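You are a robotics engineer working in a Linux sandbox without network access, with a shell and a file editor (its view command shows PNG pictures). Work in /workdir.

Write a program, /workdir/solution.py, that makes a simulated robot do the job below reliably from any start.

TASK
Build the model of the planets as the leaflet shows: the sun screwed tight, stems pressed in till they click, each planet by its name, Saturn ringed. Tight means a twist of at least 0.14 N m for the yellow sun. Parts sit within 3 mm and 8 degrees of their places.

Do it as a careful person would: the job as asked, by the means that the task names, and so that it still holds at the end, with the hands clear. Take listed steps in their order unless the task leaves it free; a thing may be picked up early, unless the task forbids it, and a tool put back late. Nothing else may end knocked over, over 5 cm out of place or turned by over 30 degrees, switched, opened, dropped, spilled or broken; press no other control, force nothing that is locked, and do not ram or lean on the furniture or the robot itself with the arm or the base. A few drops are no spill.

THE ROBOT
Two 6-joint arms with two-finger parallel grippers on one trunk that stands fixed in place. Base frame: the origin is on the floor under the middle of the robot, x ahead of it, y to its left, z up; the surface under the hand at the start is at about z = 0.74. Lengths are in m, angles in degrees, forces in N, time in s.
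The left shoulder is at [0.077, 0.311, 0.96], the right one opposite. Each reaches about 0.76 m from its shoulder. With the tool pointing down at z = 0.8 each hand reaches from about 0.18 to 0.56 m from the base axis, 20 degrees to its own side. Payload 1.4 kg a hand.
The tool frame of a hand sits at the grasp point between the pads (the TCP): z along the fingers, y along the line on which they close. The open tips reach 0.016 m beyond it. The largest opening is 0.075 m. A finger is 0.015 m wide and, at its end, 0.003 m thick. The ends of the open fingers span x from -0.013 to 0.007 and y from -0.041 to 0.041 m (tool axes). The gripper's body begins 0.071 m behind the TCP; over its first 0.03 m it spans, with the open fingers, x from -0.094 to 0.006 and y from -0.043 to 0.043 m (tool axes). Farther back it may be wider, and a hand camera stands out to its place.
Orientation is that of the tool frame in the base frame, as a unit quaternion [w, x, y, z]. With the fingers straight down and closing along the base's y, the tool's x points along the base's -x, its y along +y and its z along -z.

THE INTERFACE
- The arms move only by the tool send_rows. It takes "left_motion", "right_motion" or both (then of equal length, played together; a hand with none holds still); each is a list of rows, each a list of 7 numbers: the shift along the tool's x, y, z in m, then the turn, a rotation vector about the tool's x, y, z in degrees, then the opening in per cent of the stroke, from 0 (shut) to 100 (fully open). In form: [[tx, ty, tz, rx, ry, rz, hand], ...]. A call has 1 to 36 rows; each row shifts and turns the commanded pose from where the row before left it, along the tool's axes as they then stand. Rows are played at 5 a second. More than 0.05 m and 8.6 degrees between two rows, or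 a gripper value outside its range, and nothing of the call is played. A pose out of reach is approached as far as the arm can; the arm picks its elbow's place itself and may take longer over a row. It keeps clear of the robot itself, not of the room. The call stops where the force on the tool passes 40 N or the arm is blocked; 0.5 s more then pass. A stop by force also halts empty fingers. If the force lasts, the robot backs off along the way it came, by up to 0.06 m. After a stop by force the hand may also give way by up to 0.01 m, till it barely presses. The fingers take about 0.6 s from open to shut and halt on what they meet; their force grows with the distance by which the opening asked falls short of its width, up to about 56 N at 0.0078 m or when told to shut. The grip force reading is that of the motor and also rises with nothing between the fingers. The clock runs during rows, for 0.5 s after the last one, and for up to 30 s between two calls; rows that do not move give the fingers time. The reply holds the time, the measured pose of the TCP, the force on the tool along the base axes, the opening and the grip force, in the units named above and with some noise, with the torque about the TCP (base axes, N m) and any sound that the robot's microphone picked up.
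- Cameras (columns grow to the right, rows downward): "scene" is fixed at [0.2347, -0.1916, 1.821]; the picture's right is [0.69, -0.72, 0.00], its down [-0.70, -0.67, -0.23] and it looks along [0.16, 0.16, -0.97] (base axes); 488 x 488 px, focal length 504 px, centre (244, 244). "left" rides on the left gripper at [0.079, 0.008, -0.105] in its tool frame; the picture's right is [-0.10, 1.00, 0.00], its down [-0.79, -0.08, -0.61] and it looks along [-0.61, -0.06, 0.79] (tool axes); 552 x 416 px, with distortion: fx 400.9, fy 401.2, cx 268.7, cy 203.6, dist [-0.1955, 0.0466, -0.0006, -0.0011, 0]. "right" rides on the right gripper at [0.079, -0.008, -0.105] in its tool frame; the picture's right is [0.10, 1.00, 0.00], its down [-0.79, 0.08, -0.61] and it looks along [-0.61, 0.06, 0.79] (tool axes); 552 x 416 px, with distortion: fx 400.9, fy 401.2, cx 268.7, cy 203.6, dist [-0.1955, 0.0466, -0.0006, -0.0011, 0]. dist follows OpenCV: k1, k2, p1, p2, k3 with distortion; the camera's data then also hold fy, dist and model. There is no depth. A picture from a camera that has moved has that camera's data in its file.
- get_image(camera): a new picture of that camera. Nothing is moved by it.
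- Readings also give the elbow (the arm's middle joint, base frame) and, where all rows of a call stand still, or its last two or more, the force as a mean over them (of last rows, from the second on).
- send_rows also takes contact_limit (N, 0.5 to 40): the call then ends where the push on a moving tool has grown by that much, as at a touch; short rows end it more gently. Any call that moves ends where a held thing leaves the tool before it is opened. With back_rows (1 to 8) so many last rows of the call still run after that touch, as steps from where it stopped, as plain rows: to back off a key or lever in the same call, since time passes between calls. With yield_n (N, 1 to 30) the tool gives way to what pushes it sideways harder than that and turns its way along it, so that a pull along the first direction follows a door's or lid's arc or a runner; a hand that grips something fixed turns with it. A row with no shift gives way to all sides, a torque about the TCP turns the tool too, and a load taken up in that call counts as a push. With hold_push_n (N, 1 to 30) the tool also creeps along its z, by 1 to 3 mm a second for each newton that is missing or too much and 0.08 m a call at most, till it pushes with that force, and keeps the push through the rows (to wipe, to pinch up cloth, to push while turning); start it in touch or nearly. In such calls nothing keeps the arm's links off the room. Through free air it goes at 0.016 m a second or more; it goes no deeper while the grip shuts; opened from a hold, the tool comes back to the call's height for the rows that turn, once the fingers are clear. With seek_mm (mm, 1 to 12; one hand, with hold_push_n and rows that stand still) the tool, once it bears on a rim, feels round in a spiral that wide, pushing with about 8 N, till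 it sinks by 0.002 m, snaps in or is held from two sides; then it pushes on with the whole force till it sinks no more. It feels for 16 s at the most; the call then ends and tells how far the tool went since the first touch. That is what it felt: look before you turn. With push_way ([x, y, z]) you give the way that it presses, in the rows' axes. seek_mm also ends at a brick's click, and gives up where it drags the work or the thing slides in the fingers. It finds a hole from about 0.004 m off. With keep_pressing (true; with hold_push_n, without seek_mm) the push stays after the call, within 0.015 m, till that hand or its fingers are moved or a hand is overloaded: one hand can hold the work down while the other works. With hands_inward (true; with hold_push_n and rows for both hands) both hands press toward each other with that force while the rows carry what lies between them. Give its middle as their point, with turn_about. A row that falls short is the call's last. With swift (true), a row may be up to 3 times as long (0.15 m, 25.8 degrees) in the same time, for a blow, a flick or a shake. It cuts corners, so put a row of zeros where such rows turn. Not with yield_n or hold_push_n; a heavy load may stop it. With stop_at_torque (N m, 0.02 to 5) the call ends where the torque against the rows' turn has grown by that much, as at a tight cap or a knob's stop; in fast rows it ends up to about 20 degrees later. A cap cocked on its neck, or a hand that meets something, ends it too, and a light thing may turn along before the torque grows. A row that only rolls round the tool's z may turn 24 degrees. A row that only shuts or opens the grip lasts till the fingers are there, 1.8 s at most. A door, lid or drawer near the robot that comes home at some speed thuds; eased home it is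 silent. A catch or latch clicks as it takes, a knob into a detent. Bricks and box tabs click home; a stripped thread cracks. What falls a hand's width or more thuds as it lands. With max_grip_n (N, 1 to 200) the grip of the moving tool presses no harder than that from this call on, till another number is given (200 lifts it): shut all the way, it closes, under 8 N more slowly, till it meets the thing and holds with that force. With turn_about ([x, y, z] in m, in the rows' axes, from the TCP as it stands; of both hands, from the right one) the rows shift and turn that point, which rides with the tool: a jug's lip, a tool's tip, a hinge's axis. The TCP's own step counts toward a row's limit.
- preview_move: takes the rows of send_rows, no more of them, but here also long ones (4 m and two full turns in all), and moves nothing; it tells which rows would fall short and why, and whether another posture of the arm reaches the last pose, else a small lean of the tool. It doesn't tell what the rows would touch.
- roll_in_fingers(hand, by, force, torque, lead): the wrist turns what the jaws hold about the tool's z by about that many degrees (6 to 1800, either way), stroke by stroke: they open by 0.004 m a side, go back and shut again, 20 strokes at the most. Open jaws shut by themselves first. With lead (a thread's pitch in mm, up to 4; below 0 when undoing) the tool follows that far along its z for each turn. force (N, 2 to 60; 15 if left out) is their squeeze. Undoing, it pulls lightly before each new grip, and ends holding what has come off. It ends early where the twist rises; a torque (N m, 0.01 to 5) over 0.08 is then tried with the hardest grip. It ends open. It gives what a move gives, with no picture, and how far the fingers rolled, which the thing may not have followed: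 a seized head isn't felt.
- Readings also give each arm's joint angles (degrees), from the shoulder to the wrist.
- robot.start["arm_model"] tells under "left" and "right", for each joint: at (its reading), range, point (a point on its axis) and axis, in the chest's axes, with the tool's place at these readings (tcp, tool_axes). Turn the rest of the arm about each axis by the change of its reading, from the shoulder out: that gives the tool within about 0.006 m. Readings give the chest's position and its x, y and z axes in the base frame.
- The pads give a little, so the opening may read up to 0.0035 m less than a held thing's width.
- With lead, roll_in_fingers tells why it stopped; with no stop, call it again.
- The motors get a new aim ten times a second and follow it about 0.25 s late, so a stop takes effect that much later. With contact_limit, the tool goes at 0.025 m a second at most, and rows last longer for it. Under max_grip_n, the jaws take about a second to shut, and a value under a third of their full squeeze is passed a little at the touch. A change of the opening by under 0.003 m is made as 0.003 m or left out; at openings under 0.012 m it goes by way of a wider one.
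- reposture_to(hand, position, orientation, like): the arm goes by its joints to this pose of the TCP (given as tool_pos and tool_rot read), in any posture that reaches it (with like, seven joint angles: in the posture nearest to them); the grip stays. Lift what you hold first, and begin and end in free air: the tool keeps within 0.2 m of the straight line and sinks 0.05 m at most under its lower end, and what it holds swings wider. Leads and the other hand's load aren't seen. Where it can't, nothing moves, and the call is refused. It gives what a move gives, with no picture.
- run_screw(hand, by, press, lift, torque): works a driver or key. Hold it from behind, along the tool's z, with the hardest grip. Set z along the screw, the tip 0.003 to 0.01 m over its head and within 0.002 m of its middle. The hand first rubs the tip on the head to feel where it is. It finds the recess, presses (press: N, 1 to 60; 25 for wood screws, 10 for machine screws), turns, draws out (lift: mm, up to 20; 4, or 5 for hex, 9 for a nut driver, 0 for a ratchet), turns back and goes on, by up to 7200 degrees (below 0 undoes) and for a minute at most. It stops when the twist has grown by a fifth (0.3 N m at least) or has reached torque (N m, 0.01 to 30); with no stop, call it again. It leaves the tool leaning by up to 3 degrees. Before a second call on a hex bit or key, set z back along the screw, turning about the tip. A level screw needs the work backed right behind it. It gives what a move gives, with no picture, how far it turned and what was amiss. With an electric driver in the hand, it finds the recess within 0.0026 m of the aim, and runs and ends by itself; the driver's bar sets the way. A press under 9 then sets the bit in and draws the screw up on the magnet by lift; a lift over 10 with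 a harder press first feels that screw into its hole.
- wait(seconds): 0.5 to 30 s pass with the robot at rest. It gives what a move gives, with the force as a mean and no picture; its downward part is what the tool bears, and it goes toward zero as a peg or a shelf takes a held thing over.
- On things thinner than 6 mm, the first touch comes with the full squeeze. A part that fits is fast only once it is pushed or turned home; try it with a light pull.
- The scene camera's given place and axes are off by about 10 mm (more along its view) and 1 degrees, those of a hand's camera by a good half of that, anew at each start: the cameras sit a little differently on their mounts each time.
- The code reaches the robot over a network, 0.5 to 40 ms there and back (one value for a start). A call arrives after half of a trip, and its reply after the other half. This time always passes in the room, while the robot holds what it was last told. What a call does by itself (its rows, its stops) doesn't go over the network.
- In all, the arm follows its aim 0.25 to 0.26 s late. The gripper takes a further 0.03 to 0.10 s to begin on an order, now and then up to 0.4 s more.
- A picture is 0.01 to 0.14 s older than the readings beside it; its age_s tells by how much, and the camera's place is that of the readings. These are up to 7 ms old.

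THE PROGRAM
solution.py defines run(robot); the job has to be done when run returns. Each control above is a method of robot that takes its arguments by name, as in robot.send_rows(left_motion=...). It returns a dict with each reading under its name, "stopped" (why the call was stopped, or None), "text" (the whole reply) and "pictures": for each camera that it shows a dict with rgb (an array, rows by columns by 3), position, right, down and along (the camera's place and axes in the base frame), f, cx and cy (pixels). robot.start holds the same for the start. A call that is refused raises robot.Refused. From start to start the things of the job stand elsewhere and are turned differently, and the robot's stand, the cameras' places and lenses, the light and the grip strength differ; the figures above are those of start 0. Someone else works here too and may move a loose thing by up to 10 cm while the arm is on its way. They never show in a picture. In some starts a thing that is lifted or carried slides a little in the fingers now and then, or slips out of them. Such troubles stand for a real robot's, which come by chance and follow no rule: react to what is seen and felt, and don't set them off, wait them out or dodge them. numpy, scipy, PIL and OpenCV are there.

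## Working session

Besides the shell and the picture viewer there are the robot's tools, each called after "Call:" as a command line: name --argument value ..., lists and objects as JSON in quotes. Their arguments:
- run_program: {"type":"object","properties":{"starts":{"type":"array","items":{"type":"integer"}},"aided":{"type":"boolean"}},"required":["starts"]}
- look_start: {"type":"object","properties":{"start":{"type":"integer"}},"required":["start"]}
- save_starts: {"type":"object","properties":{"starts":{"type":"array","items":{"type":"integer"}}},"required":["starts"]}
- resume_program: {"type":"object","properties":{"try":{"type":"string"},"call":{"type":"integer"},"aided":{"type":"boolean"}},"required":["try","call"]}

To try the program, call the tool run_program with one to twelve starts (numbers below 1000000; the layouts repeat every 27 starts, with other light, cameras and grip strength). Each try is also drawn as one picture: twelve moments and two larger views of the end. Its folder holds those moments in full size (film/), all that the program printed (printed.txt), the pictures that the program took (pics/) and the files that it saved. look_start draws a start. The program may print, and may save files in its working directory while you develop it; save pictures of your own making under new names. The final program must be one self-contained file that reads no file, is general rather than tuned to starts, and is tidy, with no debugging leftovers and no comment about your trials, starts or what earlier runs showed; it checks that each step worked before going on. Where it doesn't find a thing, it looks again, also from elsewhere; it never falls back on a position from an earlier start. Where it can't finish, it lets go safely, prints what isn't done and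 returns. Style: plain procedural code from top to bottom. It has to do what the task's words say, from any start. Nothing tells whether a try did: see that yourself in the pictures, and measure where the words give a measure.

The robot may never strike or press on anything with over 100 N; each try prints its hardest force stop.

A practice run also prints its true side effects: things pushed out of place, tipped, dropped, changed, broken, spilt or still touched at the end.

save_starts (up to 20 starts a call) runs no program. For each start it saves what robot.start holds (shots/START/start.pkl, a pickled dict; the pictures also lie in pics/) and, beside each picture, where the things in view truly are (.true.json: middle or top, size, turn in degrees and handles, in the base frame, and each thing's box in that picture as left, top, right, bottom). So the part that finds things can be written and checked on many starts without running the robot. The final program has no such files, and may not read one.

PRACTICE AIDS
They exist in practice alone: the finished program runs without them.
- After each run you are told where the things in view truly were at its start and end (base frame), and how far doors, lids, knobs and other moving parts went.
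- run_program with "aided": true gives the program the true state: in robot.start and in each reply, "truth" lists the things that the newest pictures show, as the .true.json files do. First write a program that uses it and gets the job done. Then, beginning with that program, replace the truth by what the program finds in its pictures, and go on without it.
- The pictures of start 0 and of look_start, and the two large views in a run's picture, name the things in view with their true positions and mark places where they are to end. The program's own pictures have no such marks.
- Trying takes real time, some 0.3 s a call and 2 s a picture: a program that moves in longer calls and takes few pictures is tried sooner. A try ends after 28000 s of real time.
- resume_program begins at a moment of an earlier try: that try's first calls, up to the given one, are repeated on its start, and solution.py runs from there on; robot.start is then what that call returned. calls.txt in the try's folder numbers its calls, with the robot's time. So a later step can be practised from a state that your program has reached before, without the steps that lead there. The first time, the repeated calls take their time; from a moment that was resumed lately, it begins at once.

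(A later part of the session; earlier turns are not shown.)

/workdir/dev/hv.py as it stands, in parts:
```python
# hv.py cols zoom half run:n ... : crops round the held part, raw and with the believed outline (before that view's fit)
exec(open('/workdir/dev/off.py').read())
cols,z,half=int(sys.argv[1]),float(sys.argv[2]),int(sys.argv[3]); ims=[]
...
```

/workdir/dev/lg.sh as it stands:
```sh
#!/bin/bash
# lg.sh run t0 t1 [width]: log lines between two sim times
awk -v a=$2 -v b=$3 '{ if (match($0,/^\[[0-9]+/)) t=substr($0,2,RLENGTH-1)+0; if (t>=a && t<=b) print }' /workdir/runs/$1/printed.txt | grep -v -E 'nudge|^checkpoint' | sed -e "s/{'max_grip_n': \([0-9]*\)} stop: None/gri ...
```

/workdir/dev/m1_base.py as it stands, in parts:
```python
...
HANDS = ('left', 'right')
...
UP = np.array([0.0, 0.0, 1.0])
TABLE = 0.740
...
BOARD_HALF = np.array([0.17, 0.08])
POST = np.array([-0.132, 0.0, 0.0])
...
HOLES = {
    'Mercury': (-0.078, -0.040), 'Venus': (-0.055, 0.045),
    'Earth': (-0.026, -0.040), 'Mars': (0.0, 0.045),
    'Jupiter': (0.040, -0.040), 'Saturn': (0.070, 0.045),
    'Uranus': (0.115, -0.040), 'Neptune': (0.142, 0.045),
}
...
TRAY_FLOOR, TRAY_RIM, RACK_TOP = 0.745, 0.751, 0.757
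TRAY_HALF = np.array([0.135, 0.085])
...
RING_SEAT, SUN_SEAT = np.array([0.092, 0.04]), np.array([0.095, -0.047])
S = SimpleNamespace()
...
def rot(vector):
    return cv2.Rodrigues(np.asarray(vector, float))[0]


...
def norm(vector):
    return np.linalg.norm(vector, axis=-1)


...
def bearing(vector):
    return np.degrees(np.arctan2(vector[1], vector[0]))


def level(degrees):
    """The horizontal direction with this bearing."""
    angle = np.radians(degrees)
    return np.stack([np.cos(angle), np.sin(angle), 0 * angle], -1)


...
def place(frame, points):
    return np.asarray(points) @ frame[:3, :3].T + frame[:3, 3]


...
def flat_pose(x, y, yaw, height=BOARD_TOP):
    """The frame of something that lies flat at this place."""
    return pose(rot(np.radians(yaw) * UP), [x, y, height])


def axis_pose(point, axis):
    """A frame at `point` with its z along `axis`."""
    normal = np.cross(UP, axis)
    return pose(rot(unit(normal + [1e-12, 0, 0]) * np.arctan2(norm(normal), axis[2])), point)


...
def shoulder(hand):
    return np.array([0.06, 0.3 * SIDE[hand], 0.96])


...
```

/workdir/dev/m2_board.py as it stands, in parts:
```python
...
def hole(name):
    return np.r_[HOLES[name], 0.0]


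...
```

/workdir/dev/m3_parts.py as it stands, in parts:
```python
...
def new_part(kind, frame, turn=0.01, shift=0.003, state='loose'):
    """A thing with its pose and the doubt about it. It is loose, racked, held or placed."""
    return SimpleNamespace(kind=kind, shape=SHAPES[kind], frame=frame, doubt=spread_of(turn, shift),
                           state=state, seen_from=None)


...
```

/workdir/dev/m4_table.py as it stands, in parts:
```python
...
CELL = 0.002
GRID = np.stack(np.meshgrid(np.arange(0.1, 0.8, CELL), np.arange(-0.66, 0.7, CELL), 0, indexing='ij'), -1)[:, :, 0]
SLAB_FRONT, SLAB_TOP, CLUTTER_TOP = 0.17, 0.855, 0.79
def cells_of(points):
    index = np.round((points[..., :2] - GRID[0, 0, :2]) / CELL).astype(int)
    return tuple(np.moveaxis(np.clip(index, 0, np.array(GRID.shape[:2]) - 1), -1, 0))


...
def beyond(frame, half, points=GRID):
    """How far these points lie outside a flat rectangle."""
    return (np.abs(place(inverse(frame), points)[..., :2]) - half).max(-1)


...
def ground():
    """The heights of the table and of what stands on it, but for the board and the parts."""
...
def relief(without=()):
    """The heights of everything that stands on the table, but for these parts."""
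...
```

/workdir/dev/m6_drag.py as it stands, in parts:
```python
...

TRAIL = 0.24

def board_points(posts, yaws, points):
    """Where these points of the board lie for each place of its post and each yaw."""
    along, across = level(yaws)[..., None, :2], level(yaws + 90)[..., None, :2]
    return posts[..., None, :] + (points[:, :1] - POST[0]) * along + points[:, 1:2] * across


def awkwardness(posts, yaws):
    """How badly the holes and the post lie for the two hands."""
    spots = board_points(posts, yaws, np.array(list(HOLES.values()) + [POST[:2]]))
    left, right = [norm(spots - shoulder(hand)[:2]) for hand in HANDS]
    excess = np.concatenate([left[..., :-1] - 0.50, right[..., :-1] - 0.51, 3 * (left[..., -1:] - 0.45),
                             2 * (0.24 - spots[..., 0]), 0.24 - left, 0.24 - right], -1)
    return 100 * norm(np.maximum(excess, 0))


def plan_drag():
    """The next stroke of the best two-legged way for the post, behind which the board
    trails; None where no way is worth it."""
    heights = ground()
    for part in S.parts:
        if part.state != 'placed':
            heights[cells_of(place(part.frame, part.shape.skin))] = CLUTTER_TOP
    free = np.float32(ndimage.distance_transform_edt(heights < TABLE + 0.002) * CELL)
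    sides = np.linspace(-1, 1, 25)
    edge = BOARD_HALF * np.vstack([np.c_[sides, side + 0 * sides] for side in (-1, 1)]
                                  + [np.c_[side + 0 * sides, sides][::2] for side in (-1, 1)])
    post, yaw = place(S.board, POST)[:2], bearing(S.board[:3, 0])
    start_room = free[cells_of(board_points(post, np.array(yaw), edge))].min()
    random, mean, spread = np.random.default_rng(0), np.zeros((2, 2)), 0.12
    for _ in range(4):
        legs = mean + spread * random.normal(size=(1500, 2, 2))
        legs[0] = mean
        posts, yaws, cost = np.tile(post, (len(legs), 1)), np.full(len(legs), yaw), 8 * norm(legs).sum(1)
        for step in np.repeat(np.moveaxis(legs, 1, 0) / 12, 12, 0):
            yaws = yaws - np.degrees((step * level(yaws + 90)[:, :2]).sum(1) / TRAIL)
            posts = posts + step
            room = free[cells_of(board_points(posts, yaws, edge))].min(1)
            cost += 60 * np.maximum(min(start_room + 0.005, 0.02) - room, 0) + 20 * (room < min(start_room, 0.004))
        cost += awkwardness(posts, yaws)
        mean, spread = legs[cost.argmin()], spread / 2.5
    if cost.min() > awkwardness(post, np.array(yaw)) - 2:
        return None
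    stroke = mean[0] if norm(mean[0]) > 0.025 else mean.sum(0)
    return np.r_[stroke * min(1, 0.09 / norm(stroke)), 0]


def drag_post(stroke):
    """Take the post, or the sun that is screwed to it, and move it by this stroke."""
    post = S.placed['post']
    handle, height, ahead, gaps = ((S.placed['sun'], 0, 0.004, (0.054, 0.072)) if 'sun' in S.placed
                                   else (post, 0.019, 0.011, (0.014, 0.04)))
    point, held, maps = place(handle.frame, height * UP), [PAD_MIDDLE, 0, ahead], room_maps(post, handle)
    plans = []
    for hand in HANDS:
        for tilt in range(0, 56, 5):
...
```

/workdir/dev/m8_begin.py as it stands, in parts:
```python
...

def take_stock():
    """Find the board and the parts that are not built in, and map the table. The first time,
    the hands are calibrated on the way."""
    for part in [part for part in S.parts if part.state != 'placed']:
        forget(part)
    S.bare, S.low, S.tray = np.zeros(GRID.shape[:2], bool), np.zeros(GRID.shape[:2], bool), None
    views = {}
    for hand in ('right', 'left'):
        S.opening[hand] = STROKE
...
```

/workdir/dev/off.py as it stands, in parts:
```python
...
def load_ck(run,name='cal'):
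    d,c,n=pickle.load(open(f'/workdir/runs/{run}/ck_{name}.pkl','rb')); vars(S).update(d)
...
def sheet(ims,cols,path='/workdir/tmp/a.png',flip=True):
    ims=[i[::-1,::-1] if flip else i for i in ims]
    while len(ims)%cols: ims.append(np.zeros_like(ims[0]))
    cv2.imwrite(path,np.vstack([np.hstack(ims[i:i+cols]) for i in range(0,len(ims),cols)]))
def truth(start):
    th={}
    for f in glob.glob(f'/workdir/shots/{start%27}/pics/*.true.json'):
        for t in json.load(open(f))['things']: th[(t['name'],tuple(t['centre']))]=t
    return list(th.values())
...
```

View /workdir/tmp/a.png

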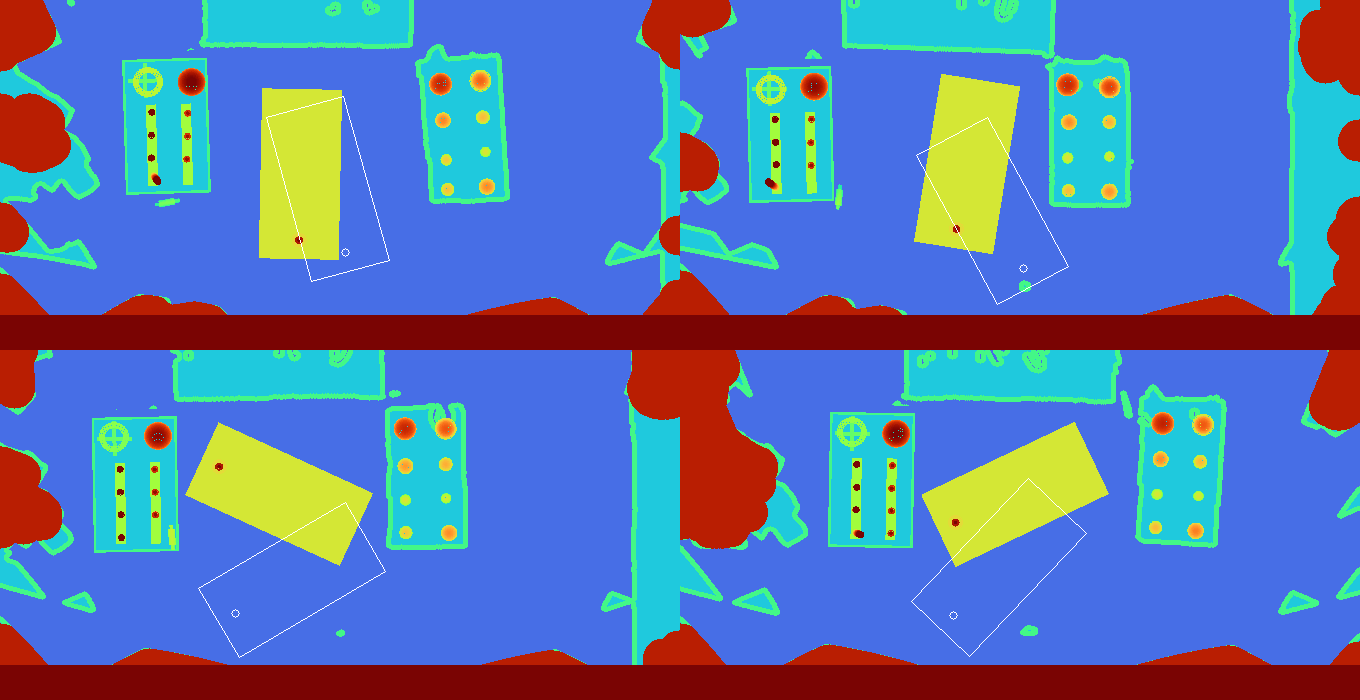

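```bash
cd /workdir; dev/lg.sh 040_start41 160 460 175 | grep -E "travel|grip|stop|FAILED|board" | cut -c1-175 | head -24
```

```text
[160 c86] board [471. 124.8 762. ] -9.2 parts post[341 146 762] long[429 514 785] long[470 507 786] long[515 508 786] long[560 509 787] short[468 437 772] short[514 437 772] s
[166 c87] travel l [335.7 148.8 830.8] head-29 tilt15 room52
[173 c94] l grip25 F [-2.0, 0.3, -0.2] gap 0.0138 tool [334.4 149.3 788.2] tilt14.9 cmd-read [-0.2 -0.5 -0.3]
[177 c99] l grip200 F [-0.2, -0.3, 0.1] gap 0.04 tool [320.1 118.8 787.9] tilt15.6 cmd-read [-0.5 -0.4 0.1]
[185 c104] travel l [323.1 119.9 830. ] head-34 tilt15 room53
[194 c115] l grip25 F [1.8, 0.1, 0.0] gap 0.0138 tool [322. 118.9 789. ] tilt14.9 cmd-read [-2.1 0.7 -1.6]
[202 c120] l grip200 F [-1.2, 0.9, -0.5] gap 0.04 tool [234.2 121.3 791. ] tilt19.1 cmd-read [-2.4 -0.3 -0.8]
[210 c125] travel l [239.8 119.3 831.1] head-45 tilt10 room43
[217 c133] l grip25 F [-1.7, 2.1, 0.0] gap 0.0138 tool [238.7 119.3 792.2] tilt9.6 cmd-read [ 2.5 -1.6 1.4]
[222 c137] l {} stop: stopped in row 2 (left hand): the held thing left the tool; the commanded pose is now the measured one F [2.1, -1.7, -2.0] gap 0.0 tool [332.6 56.8 791.6
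[224 c138] l grip200 F [-0.5, 0.1, 0.2] gap 0.04 tool [332.7 56.9 791.5] tilt7.6 cmd-read [-0.1 -0.1 0.1]
[233 c143] travel l [308.1 67.3 830.5] head-43 tilt15 room59
[233 c144] FAILED the post part is not where it was come_to<drag_post<bring_board_near<persist<persist
[235 c146] l grip200 F [1.5, -1.5, 0.1] gap 0.0518 tool [303.7 73.5 832. ] tilt14.2 cmd-read [ 2.7 -3.1 1.7]
[238 c149] r grip200 F [-0.6, 2.0, -0.9] gap 0.0749 tool [ 271.7 -461.1 953.3] tilt5.5 cmd-read [-0.4 1.5 -1.8]
[345 c202] board [436.8 99.8 761.6] 16.5 parts post[310  62 762] long[424 506 786] long[470 507 786] long[514 508 786] long[561 508 786] short[468 437 772] short[514 438 772] 
[353 c203] travel l [306.1 66.3 830.4] head-44 tilt15 room59
[360 c211] l grip25 F [1.2, -1.4, 1.4] gap 0.0138 tool [305.8 66.8 788.5] tilt14.8 cmd-read [ 0.2 0.6 -0.7]
[366 c216] l grip200 F [0.5, 0.7, -0.4] gap 0.0397 tool [254.3 148.9 786.2] tilt14.6 cmd-read [ 2.4 -0.9 1.1]
[374 c221] travel l [262.4 143. 830.4] head-38 tilt15 room38
[380 c228] l grip25 F [0.9, 0.1, 1.5] gap 0.0138 tool [260.7 142. 789.2] tilt14.9 cmd-read [-0.2 1.3 -0.8]
[388 c232] l {} stop: stopped in row 1 (left hand): the held thing left the tool; the commanded pose is now the measured one F [0.1, -0.1, 0.5] gap 0.0 tool [284.8  7.6 790.5]
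[389 c233] l grip200 F [1.0, 1.0, 0.3] gap 0.04 tool [284.7  7.3 790.5] tilt15.1 cmd-read [0.1 0.3 0. ]
[398 c237] travel l [254.5 75.3 830.8] head-49 tilt15 room48
```

```bash
cd /workdir/dev; cp -r /workdir/dev /workdir/tmp/dev_bak4; python3 - <<'E'
p='m6_drag.py'; s=open(p).read()
a=s.index('def awkwardness'); b=s.index('def drag_post')
s=s[:a]+'''def awkwardness(posts, yaws):
    """How badly the holes and the post lie for the two hands."""
    spots = board_points(posts, yaws, np.array(list(HOLES.values()) + [POST[:2]]))
    left, right = [norm(spots - shoulder(hand)[:2]) for hand in HANDS]
    excess = np.concatenate([left[..., :-1] - 0.51, right[..., :-1] - 0.52, 3 * (left[..., -1:] - 0.46),
                             2 * (0.285 - spots[..., :-1, 0]), 2 * (0.24 - spots[..., -1:, 0]),
                             0.24 - left, 0.24 - right], -1)
    return 100 * norm(np.maximum(excess, 0))


def trailing_turn(strokes, yaws):
    """By how many degrees the board turns when its post is moved by this much."""
    return -np.degrees((strokes[..., :2] * level(yaws + 90)[..., :2]).sum(-1) / TRAIL)


def plan_drag():
    """The first stroke of the best way for the post, behind which the board trails;
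    None where no way is worth it."""
    heights = ground()
    for part in S.parts:
        if part.state != 'placed':
            heights[cells_of(place(part.frame, part.shape.skin))] = CLUTTER_TOP
    free = np.float32(ndimage.distance_transform_edt(heights < TABLE + 0.002) * CELL)
    sides = np.linspace(-1, 1, 19)
    edge = BOARD_HALF * np.vstack([np.c_[sides, side + 0 * sides] for side in (-1, 1)]
                                  + [np.c_[side + 0 * sides, sides][2:-2:2] for side in (-1, 1)])
    strokes = np.vstack([length * level(np.arange(0, 360, 22.5)) for length in (0.045, 0.09)])
    posts, yaws = place(S.board, POST)[None, :2], np.array([bearing(S.board[:3, 0])])
    start_room = free[cells_of(board_points(posts, yaws, edge))].min()
    best, plan = awkwardness(posts, yaws)[0] - 1, None
    costs, firsts, visited = np.zeros(1), np.arange(len(strokes))[None], [-1]
    for _ in range(8):
        steps = np.tile(strokes[:, :2] / 3, (len(posts), 1))
        posts, yaws, costs = [np.repeat(column, len(strokes), 0) for column in (posts, yaws, costs + 0.8)]
        for _ in range(3):
            posts, yaws = posts + steps, yaws + trailing_turn(steps, yaws)
            room = free[cells_of(board_points(posts, yaws, edge))].min(1)
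            costs += 60 * np.maximum(min(start_room + 0.005, 0.02) - room, 0) + 20 * (room < min(start_room, 0.006))
        costs += 20 * (posts[:, 0] < 0.235) + 20 * (norm(np.abs(posts) - shoulder('left')[:2]) > 0.6)
        totals, firsts = costs + awkwardness(posts, yaws), firsts.ravel()
        if totals.min() < best:
            best, plan = totals.min(), strokes[firsts[totals.argmin()]]
        order = np.argsort(costs)
        cells, index = np.unique((np.round(np.c_[posts / 0.025, yaws / 7]) @ [1e6, 1e3, 1])[order], return_index=True)
        kept = order[index][~np.isin(cells, visited) & (costs[order[index]] + 0.8 < best)]
        kept, visited = kept[np.argsort(totals[kept])[:1200]], np.r_[visited, cells]
        if not len(kept):
            break
        posts, yaws, costs, firsts = posts[kept], yaws[kept], costs[kept], np.repeat(firsts[kept], len(strokes))
    return plan


'''+s[b:]
s=s.replace("TRAIL = 0.24","TRAIL = 0.26")
open(p,'w').write(s)
E
cat > /tmp/t3.py <<'E'
exec(open('/workdir/dev/off.py').read())
load_ck('040_start60','take_stock'); S.board_seen_from=None
ims=[]
def box(f,half): return beyond(f,np.array(half))<0
for s in range(27):
    T=truth(s); st=[t for t in T if 'stem' in t['name']]; N=lambda n:[np.array(t['centre']) for t in T if n in t['name']][0]
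    L=sorted([np.array(t['centre']) for t in st if 'long' in t['name']],key=lambda c:c[0]); yaw=bearing(L[-1]-L[0])
    o=N('ring')-rot(np.radians(yaw)*UP)@np.r_[RING_SEAT,0]; S.tray=flat_pose(*o[:2],yaw,RACK_TOP)
    b=[t for t in T if 'board' in t['name']][0]; S.board=flat_pose(*b['centre'][:2],b['yaw'])
    P=np.array([t['centre'] for t in T if t['name'].endswith(' planet')]); c=(P.max(0)+P.min(0))/2
    S.bare=~(box(S.tray,TRAY_HALF+.002)|box(flat_pose(*c[:2],0),[.147,.083])|(GRID[...,0]>0.70)); S.low=np.ones_like(S.bare)
    S.parts=[new_part('short',axis_pose(np.array(t['centre'])-.015*level(t['yaw']-90),level(t['yaw']-90))) for t in st if t['tilt']>45]
    H=relief(); im=cv2.applyColorMap(np.uint8(np.clip((H-0.738)/0.06,0,1)**.6*255),cv2.COLORMAP_TURBO)
    aw=lambda b: awkwardness(place(b,POST)[:2],np.array(bearing(b[:3,0]))); a0=aw(S.board); n=0; t0=time.time(); rng=np.random.default_rng(s)
    for k in range(10):
        k=plan_drag()
        if k is None: break
        n+=1; post=place(S.board,POST); y=bearing(S.board[:3,0]); k=k*rng.uniform(.85,1.05); g=rng.uniform(.8,1.15)
        for _ in range(6): y+=g*trailing_turn(k/6,y); post=post+k/6
        S.board=flat_pose(*(post-POST[0]*level(y))[:2],y)
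        cv2.circle(im,tuple(int(v) for v in cells_of(post)[::-1]),3,(255,255,255),-1)
    h=np.array([place(S.board,hole(x)) for x in HOLES])
    print(s,round(a0),'->',round(aw(S.board),1),'strokes',n,'yaw',round(bearing(S.board[:3,0])),'minx',h[:,0].min().round(3),'L',norm((h-shoulder('left'))[:,:2]).max().round(3),'R',norm((h-shoulder('right'))[:,:2]).max().round(3),'post',place(S.board,POST)[:2].round(3),'t',round((time.time()-t0)/(n+1),1))
    c=np.array(cells_of(place(S.board,np.array([[1,1,0],[1,-1,0],[-1,-1,0],[-1,1,0]])*np.r_[BOARD_HALF,0]))).T[:,::-1]
    cv2.polylines(im,[np.int32(c)],True,(255,255,255),2); im=cv2.resize(im[::-1,::-1][40:,60:-100],None,fx=.55,fy=.55,interpolation=cv2.INTER_AREA); cv2.putText(im,str(s),(3,14),0,0.5,(255,255,255),1); ims.append(im)
sheet(ims,5,flip=False)
E
python3 /tmp/t3.py
```

```text
0 35 -> 5.6 strokes 2 yaw -145 minx 0.264 L 0.472 R 0.555 post [0.489 0.119] t 0.1
1 61 -> 8.2 strokes 7 yaw 75 minx 0.258 L 0.47 R 0.518 post [ 0.281 -0.124] t 0.2
2 34 -> 6.4 strokes 5 yaw 37 minx 0.294 L 0.493 R 0.58 post [ 0.259 -0.073] t 0.2
3 27 -> 4.3 strokes 3 yaw -38 minx 0.285 L 0.532 R 0.551 post [0.267 0.15 ] t 0.1
4 26 -> 3.2 strokes 3 yaw -42 minx 0.272 L 0.526 R 0.526 post [0.258 0.149] t 0.1
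5 37 -> 8.9 strokes 5 yaw -48 minx 0.283 L 0.502 R 0.578 post [0.276 0.22 ] t 0.1
6 29 -> 3.7 strokes 4 yaw -45 minx 0.287 L 0.533 R 0.539 post [0.277 0.166] t 0.2
7 21 -> 5.7 strokes 3 yaw -42 minx 0.294 L 0.534 R 0.553 post [0.281 0.17 ] t 0.1
8 24 -> 3.5 strokes 3 yaw 26 minx 0.291 L 0.53 R 0.55 post [ 0.242 -0.093] t 0.1
9 37 -> 6.4 strokes 2 yaw -145 minx 0.265 L 0.463 R 0.569 post [0.49  0.137] t 0.2
10 41 -> 10.3 strokes 3 yaw 40 minx 0.287 L 0.459 R 0.608 post [ 0.257 -0.035] t 0.2
11 43 -> 6.1 strokes 2 yaw -144 minx 0.261 L 0.485 R 0.529 post [0.483 0.091] t 0.1
12 35 -> 11.2 strokes 10 yaw -156 minx 0.27 L 0.458 R 0.603 post [0.512 0.148] t 0.2
13 39 -> 5.6 strokes 5 yaw -37 minx 0.279 L 0.558 R 0.519 post [0.259 0.093] t 0.2
14 34 -> 9.2 strokes 3 yaw 22 minx 0.296 L 0.495 R 0.605 post [ 0.242 -0.009] t 0.2
15 31 -> 8.2 strokes 7 yaw -132 minx 0.251 L 0.427 R 0.564 post [0.446 0.177] t 0.2
16 45 -> 5.8 strokes 5 yaw 94 minx 0.272 L 0.445 R 0.562 post [ 0.338 -0.073] t 0.3
17 36 -> 7.0 strokes 2 yaw -132 minx 0.276 L 0.446 R 0.578 post [0.471 0.177] t 0.2
18 31 -> 2.4 strokes 4 yaw -47 minx 0.28 L 0.53 R 0.529 post [0.273 0.163] t 0.2
19 46 -> 15.1 strokes 2 yaw -166 minx 0.262 L 0.445 R 0.622 post [0.518 0.154] t 0.2
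20 26 -> 4.7 strokes 3 yaw 32 minx 0.301 L 0.523 R 0.564 post [ 0.259 -0.093] t 0.2
21 41 -> 4.9 strokes 5 yaw 88 minx 0.279 L 0.446 R 0.559 post [ 0.321 -0.08 ] t 0.2
22 44 -> 8.5 strokes 5 yaw 62 minx 0.269 L 0.432 R 0.583 post [ 0.272 -0.064] t 0.1
23 45 -> 6.2 strokes 3 yaw -146 minx 0.267 L 0.472 R 0.562 post [0.494 0.122] t 0.2
24 22 -> 3.0 strokes 4 yaw -42 minx 0.282 L 0.534 R 0.536 post [0.268 0.15 ] t 0.1
25 46 -> 15.6 strokes 2 yaw -168 minx 0.255 L 0.436 R 0.626 post [0.513 0.16 ] t 0.2
26 38 -> 14.7 strokes 3 yaw 109 minx 0.259 L 0.42 R 0.622 post [0.391 0.004] t 0.3
```

```bash
cd /workdir/dev; wc -l m*.py; cat build.sh; cat m1_base.py
```

```text
  390 m1_base.py
  402 m2_board.py
  299 m3_parts.py
  210 m4_table.py
  349 m5_grip.py
  106 m6_drag.py
  141 m6_lying.py
  168 m7_build.py
  140 m8_begin.py
   12 mont.py
 2217 total
#!/bin/bash
# build.sh [experiment.py]: dev build with harness, or the final one without arguments
cd /workdir/dev
if [ -n "$1" ]; then cat m[1-9]*.py harness.py "$1" > ../solution.py; else cat m[1-9]*.py > ../solution.py; fi
python3 -m py_compile ../solution.py && wc -l ../solution.py
"""Build the model of the planets as its leaflet shows.

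The hands first calibrate themselves on the printed board, and draw the board into
reach by its post. Then follow the leaflet's steps: the sun, the long stems, the short
stems, the planets of the long stems, Saturn's ring, the planets of the short stems.
Every part is measured in the hand cameras before it is taken, in the fingers, and in
its place. Lengths are in metres, poses are 4 x 4 matrices in the base frame.
"""
from itertools import chain, product
from types import SimpleNamespace

import cv2
import numpy as np
from scipy import ndimage

# ------------------------------------------------------------------ the robot

HANDS = ('left', 'right')
SIDE = {'left': 1, 'right': -1}
STROKE = 0.075
UPPER_ARM, FOREARM, WRIST, ELBOW_BEND = 0.264, 0.2522, 0.0738, 13.76
WRIST_IN_TOOL = np.array([-0.044, 0.0, -0.166])
JOINT_LOW = np.array([-148.0, -88, 18, -88, 2, -118])
JOINT_HIGH = np.array([173.0, 118, 175, 88, 178, 118])
STIFFNESS = np.array([80.0, 80, 80, 10, 10, 10])
UP = np.array([0.0, 0.0, 1.0])
TABLE = 0.740
TRAVEL_HEIGHT = 0.925

# Spread of an arm's errors: joint zeros, place and lean of its base, link lengths,
# turn and shift of its camera.
ERROR_SPREAD = np.repeat([0.04, 0.008, 0.01, 0.003, 0.008, 0.006], [6, 3, 3, 3, 3, 3])

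# -------------------------------------------------------------------- the kit

BOARD_TOP = 0.762
BOARD_HALF = np.array([0.17, 0.08])
POST = np.array([-0.132, 0.0, 0.0])
POST_SHOULDER = 0.030
SUN_LOOSE, SUN_TIGHT = 0.0624, 0.0556
HOLES = {
    'Mercury': (-0.078, -0.040), 'Venus': (-0.055, 0.045),
    'Earth': (-0.026, -0.040), 'Mars': (0.0, 0.045),
    'Jupiter': (0.040, -0.040), 'Saturn': (0.070, 0.045),
    'Uranus': (0.115, -0.040), 'Neptune': (0.142, 0.045),
}
HOLE_RIM = 0.00575
ROWS = {'long': ('Venus', 'Mars', 'Saturn', 'Neptune'), 'short': ('Mercury', 'Earth', 'Jupiter', 'Uranus')}
STEM_BODY = {'long': 0.060, 'short': 0.030}

# Radius, depth of the flat bottom under the middle, and tint of each ball. A tint is
# log(red / green) and log(blue / green), less those of the table, and their tolerances.
BALLS = {
    'sun': (0.027, 0.025, (0.0, -1.1, 0.25, 0.7)),
    'Mercury': (0.0095, 0.0075, (-0.17, 0.23, 0.11, 0.11)),
    'Venus': (0.0125, 0.0105, (-0.15, 0.05, 0.12, 0.15)),
    'Earth': (0.013, 0.011, (-0.85, 0.62, 0.4, 0.25)),
    'Mars': (0.0105, 0.0085, (0.7, -0.02, 0.35, 0.25)),
    'Jupiter': (0.022, 0.021, (0.18, -0.25, 0.2, 0.2)),
    'Saturn': (0.018, 0.017, (-0.03, -0.17, 0.11, 0.14)),
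    'Uranus': (0.0155, 0.0145, (-0.9, 0.22, 0.45, 0.15)),
    'Neptune': (0.015, 0.014, (0.13, 1.07, 0.25, 0.45)),
}
TINTS = {'wood': (0, 0, 0.08, 0.1), 'tray': (-0.2, 0.29, 0.1, 0.13), 'ring': (-0.14, 0.1, 0.12, 0.16),
         'long': (0.03, -0.43, 0.18, 0.3), 'short': (-0.16, 0.22, 0.12, 0.16)}

# The tray of the stems, in its own frame.
TRAY_FLOOR, TRAY_RIM, RACK_TOP = 0.745, 0.751, 0.757
TRAY_HALF = np.array([0.135, 0.085])
RACKS = {'long': 0.03, 'short': -0.04}
RACK_HOLES = (-0.105, -0.06, -0.015, 0.03)
RING_SEAT, SUN_SEAT = np.array([0.092, 0.04]), np.array([0.095, -0.047])

S = SimpleNamespace()


class Failed(Exception):
    """A step could not be done."""


# ------------------------------------------------------------------- geometry

def rot(vector):
    return cv2.Rodrigues(np.asarray(vector, float))[0]


def rotvec(matrix):
    axis = np.array([matrix[2, 1] - matrix[1, 2], matrix[0, 2] - matrix[2, 0],
                     matrix[1, 0] - matrix[0, 1]]) / 2
    return axis / max(norm(axis), 1e-12) * np.arctan2(norm(axis), (np.trace(matrix[:3, :3]) - 1) / 2)


def norm(vector):
    return np.linalg.norm(vector, axis=-1)


def unit(vector):
    return vector / np.maximum(norm(vector), 1e-12)[..., None]


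def wrap(degrees):
    return (degrees + 180) % 360 - 180


def bearing(vector):
    return np.degrees(np.arctan2(vector[1], vector[0]))


def level(degrees):
    """The horizontal direction with this bearing."""
    angle = np.radians(degrees)
    return np.stack([np.cos(angle), np.sin(angle), 0 * angle], -1)


def pose(matrix, point):
    result = np.eye(4)
    result[:3, :3], result[:3, 3] = matrix, point
    return result


def inverse(frame):
    return pose(frame[:3, :3].T, -frame[:3, :3].T @ frame[:3, 3])


def place(frame, points):
    return np.asarray(points) @ frame[:3, :3].T + frame[:3, 3]


def shifted(frame, shift):
    return pose(frame[:3, :3], frame[:3, 3] + shift)


def turned(frame, vector, pivot):
    matrix = rot(vector)
    return pose(matrix, pivot - matrix @ pivot) @ frame


def flat_pose(x, y, yaw, height=BOARD_TOP):
    """The frame of something that lies flat at this place."""
    return pose(rot(np.radians(yaw) * UP), [x, y, height])


def axis_pose(point, axis):
    """A frame at `point` with its z along `axis`."""
    normal = np.cross(UP, axis)
    return pose(rot(unit(normal + [1e-12, 0, 0]) * np.arctan2(norm(normal), axis[2])), point)


def lean_of(frame):
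    return np.degrees(np.arccos(np.clip(frame[2, 2], -1, 1)))


def tool_pose(point, heading, tilt, held=(0, 0, 0)):
    """The tool with its point `held` at `point`, its camera looking along `heading`
    and its fingers leaning that way by `tilt`."""
    matrix = rot(np.radians(heading) * UP) @ rot([0, np.pi - np.radians(tilt), 0])
    return pose(matrix, point - matrix @ np.asarray(held))


def heading_of(tool):
    return wrap(bearing(tool[:3, 1]) - 90)


def tilt_of(tool):
    return np.degrees(np.arctan2(-tool[2, 0], -tool[2, 2]))


def solve(residuals, start, spread, scale=np.inf, steps=3):
    """Robust least squares for unknowns that lie within `spread` of zero.
    Returns them, their residuals and their covariance."""
    x = np.array(start, float)
    for _ in range(steps):
        now = residuals(x)
        slope = np.array([(residuals(x + 1e-6 * e) - now) * 1e6 for e in np.eye(len(x))]).T
        weight = 1 / (1 + (now / scale) ** 2)
        normal = slope.T @ (slope * weight[:, None]) + np.diag(1 / spread ** 2)
        x -= np.linalg.solve(normal, slope.T @ (weight * now) + x / spread ** 2)
    return x, residuals(x), np.linalg.inv(normal)


# ----------------------------------------------------------------- kinematics

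def shoulder(hand):
    return np.array([0.06, 0.3 * SIDE[hand], 0.96])


def radial(hand, point):
    return bearing(point - shoulder(hand))


def posture(hand, tool):
    """Joint angles, joint axes and points on these axes; the elbow is straight
    where the pose is out of reach."""
    base, x_axis, z_axis = shoulder(hand), tool[:3, 0], tool[:3, 2]
    wrist = place(tool, WRIST_IN_TOOL)
    yaw = radial(hand, wrist)
    out, across = level(yaw), level(yaw + 90)
    pitch = np.arctan2(z_axis @ out, z_axis[2]) % (2 * np.pi)
    neck = wrist - WRIST * (np.sin(pitch) * out + np.cos(pitch) * UP)
    top = base + 0.02 * out
    span = neck - top
    cosine = (span @ span - UPPER_ARM ** 2 - FOREARM ** 2) / (2 * UPPER_ARM * FOREARM)
    bend = np.arccos(np.clip(cosine, -1, 1))
    lift = np.arctan2(span @ out, span[2]) - np.arctan2(
        FOREARM * np.sin(bend), UPPER_ARM + FOREARM * np.cos(bend))
    elbow = top + UPPER_ARM * (np.sin(lift) * out + np.cos(lift) * UP)
    pivot = np.cos(pitch) * out - np.sin(pitch) * UP
    swing = np.arcsin(np.clip(z_axis @ across, -1, 1))
    roll = np.arctan2(-pivot @ tool[:3, 1], pivot @ x_axis)
    angles = np.degrees([0, lift, bend, pitch - lift - bend, SIDE[hand] * swing, -SIDE[hand] * roll])
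    angles += [-SIDE[hand] * yaw, 0, ELBOW_BEND - 100 * max(cosine - 1, 0), -ELBOW_BEND, 90, 0]
    return angles, (UP, across, across, across, pivot, z_axis), (base, top, elbow, neck, wrist, wrist)


def true_pose(hand, read, errors=None):
    """Where the tool truly is when the motors read this pose."""
    errors = S.errors[hand] if errors is None else errors
    _, axes, points = posture(hand, read)
    links = np.array([unit(points[2] - points[1]), unit(points[3] - points[2]), axes[1]])
    tool = shifted(read, errors[12:15] @ links)
    for joint in range(5, -1, -1):
        tool = turned(tool, errors[joint] * axes[joint], points[joint])
    return shifted(turned(tool, errors[9:12], points[0]), errors[6:9])


def read_pose(hand, tool):
    """What the motors must read for the tool to be truly at this pose."""
    read = tool
    for _ in range(4):
        read = read @ inverse(true_pose(hand, read)) @ tool
    return read


def joint_room(hand, read):
    """Degrees that are left to the nearest joint limit."""
    angles = posture(hand, read)[0]
    return min((angles - JOINT_LOW).min(), (JOINT_HIGH - angles).min())


def reachable(hand, tool, room=2.0):
    return joint_room(hand, tool) > -25 and joint_room(hand, read_pose(hand, tool)) > room


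def bent(hand, read, angles):
    """This pose after the joints have turned on by these angles."""
    _, axes, points = posture(hand, read)
    for joint in range(5, -1, -1):
        read = turned(read, angles[joint] * axes[joint], points[joint])
    return read


def pushing(hand, read, force, point):
    """The command under which the soft joints, held at this pose, exert this force at this point."""
    _, axes, points = posture(hand, read)
    return bent(hand, read, (np.cross(point - np.array(points), force) * axes).sum(1) / STIFFNESS)


def camera_mount(hand, errors):
    return S.mount[hand] @ pose(rot(errors[15:18]), errors[18:21])


# --------------------------------------------------------------------- motion

def reading(hand):
    w, *axis = S.reply[hand + '_tool_rot']
    vector = unit(np.array(axis)) * 2 * np.arctan2(norm(np.array(axis)), w)
    return pose(rot(vector), S.reply[hand + '_tool_pos'])


def tool_now(hand):
    return true_pose(hand, reading(hand))


def gap_now(hand):
    return S.reply[hand + '_finger_gap']


def send(hand, rows, **options):
    """Play rows of shifts and turns at the present opening; True if all were played."""
    opening = 100 * S.opening[hand] / STROKE
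    rows = [[float(value) for value in row] + [opening] for row in rows]
    for first in range(0, len(rows), 36):
        S.reply = S.robot.send_rows(**{hand + '_motion': rows[first:first + 36]}, **options)
        S.heard += S.reply['text'].lower()
        if S.reply['stopped']:
            S.command[hand] = reading(hand)
            return False
    return True


def follow(hand, reads, step=0.03, rest=0, **options):
    """Lead the command through these poses of the motors, in steps of at most `step`."""
    rows, last = [], S.command[hand]
    for goal in reads:
        shift, turn = goal[:3, 3] - last[:3, 3], rotvec(last[:3, :3].T @ goal[:3, :3])
        count = 1 + int(max(norm(shift) / step, np.degrees(norm(turn)) / 7))
        for index in range(count):
            axes = last[:3, :3] @ rot(turn * index / count)
            rows.append(np.r_[axes.T @ shift, np.degrees(turn)] / count)
        last = goal
    S.command[hand] = last
    return send(hand, rows + [np.zeros(6)] * rest, **options)


def follow_on(hand, reads, rest=0):
    """Follow these poses from the first on, with the lead that the command has over it."""
    turn, shift = S.command[hand][:3, :3] @ reads[0][:3, :3].T, (S.command[hand] - reads[0])[:3, 3]
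    return follow(hand, [pose(turn @ read[:3, :3], read[:3, 3] + shift) for read in reads[1:]], rest=rest)


def nudge(hand, shift, step=0.01, **options):
    return follow(hand, [shifted(S.command[hand], np.asarray(shift))], step, **options)


def move(hand, tool, step=0.02, **options):
    """Go straight from where the tool is to this pose."""
    goal, now = read_pose(hand, tool), reading(hand)
    if norm(now[:3, 3] - S.command[hand][:3, 3]) > 0.004:
        S.command[hand] = now
    return follow(hand, [goal], step, **options)


def settle(hand, tool, within=0.0005, tries=5):
    """Correct for sag and friction till the tool is at this pose."""
    goal = read_pose(hand, tool)
    for _ in range(tries):
        now, command = reading(hand), S.command[hand]
        shift, turn = goal[:3, 3] - now[:3, 3], rotvec(goal[:3, :3] @ now[:3, :3].T)
        if norm(shift) < within and np.degrees(norm(turn)) < 1.0:
            return
        if not follow(hand, [shifted(turned(command, turn, command[:3, 3]), shift)], 0.01):
            return


def swing_path(hand, start, goal):
    """Poses between two, on an arc round the shoulder, so that they stay in reach."""
    def polar(tool):
        yaw = radial(hand, tool[:3, 3])
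        return np.array([yaw, norm((tool[:3, 3] - shoulder(hand))[:2]), tool[2, 3],
                         wrap(heading_of(tool) - yaw), tilt_of(tool)])
    first, last = polar(start), polar(goal)
    count = 1 + int(np.max(np.abs(last - first) / [3.2, 0.028, 0.028, 4.5, 5]))
    path = []
    for yaw, radius, height, roll, tilt in np.linspace(first, last, count + 1)[1:-1]:
        point = shoulder(hand) + radius * level(yaw)
        path.append(tool_pose(np.r_[point[:2], height], yaw + roll, tilt))
    return path + [goal]


def raised(hand, tool, height):
    """This pose at the given height or over it, drawn in as far as the reach asks."""
    tool = shifted(tool, max(height - tool[2, 3], 0) * UP)
    inward = -level(radial(hand, tool[:3, 3]))
    for back in np.arange(0, 0.15, 0.005):
        if reachable(hand, shifted(tool, back * inward), 4):
            return shifted(tool, back * inward)
    return tool


def travel(hand, tool, height=TRAVEL_HEIGHT):
    """Go up, over everything, and down to this pose."""
    for _ in range(3):
        if norm(reading(hand)[:3, 3] - S.command[hand][:3, 3]) > 0.004:
            S.command[hand] = reading(hand)
        start = raised(hand, tool_now(hand), height)
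        path = [start] + [raised(hand, stop, 0) for stop in swing_path(hand, start, raised(hand, tool, height))]
        if not follow(hand, [read_pose(hand, stop) for stop in path + [tool]], 0.04, rest=1):
            break
        if norm(tool_now(hand)[:3, 3] - tool[:3, 3]) < 0.025:
            return settle(hand, tool, 0.005, 2)
    raise Failed(f'the {hand} arm did not get through: {S.reply["stopped"] or "out of reach"}')


def grip(hand, opening, force=200):
    S.opening[hand] = float(np.clip(opening, 0, STROKE))
    send(hand, [np.zeros(6)] * 2, max_grip_n=force)


def park(hand):
    rest = np.array([0.27, 0.46 * SIDE[hand], 0.95])
    if norm(tool_now(hand)[:3, 3] - rest) > 0.03:
        travel(hand, tool_pose(rest, 15 * SIDE[hand], 5))


def use(hand):
    """Make room for this hand."""
    park('right' if hand == 'left' else 'left')
```

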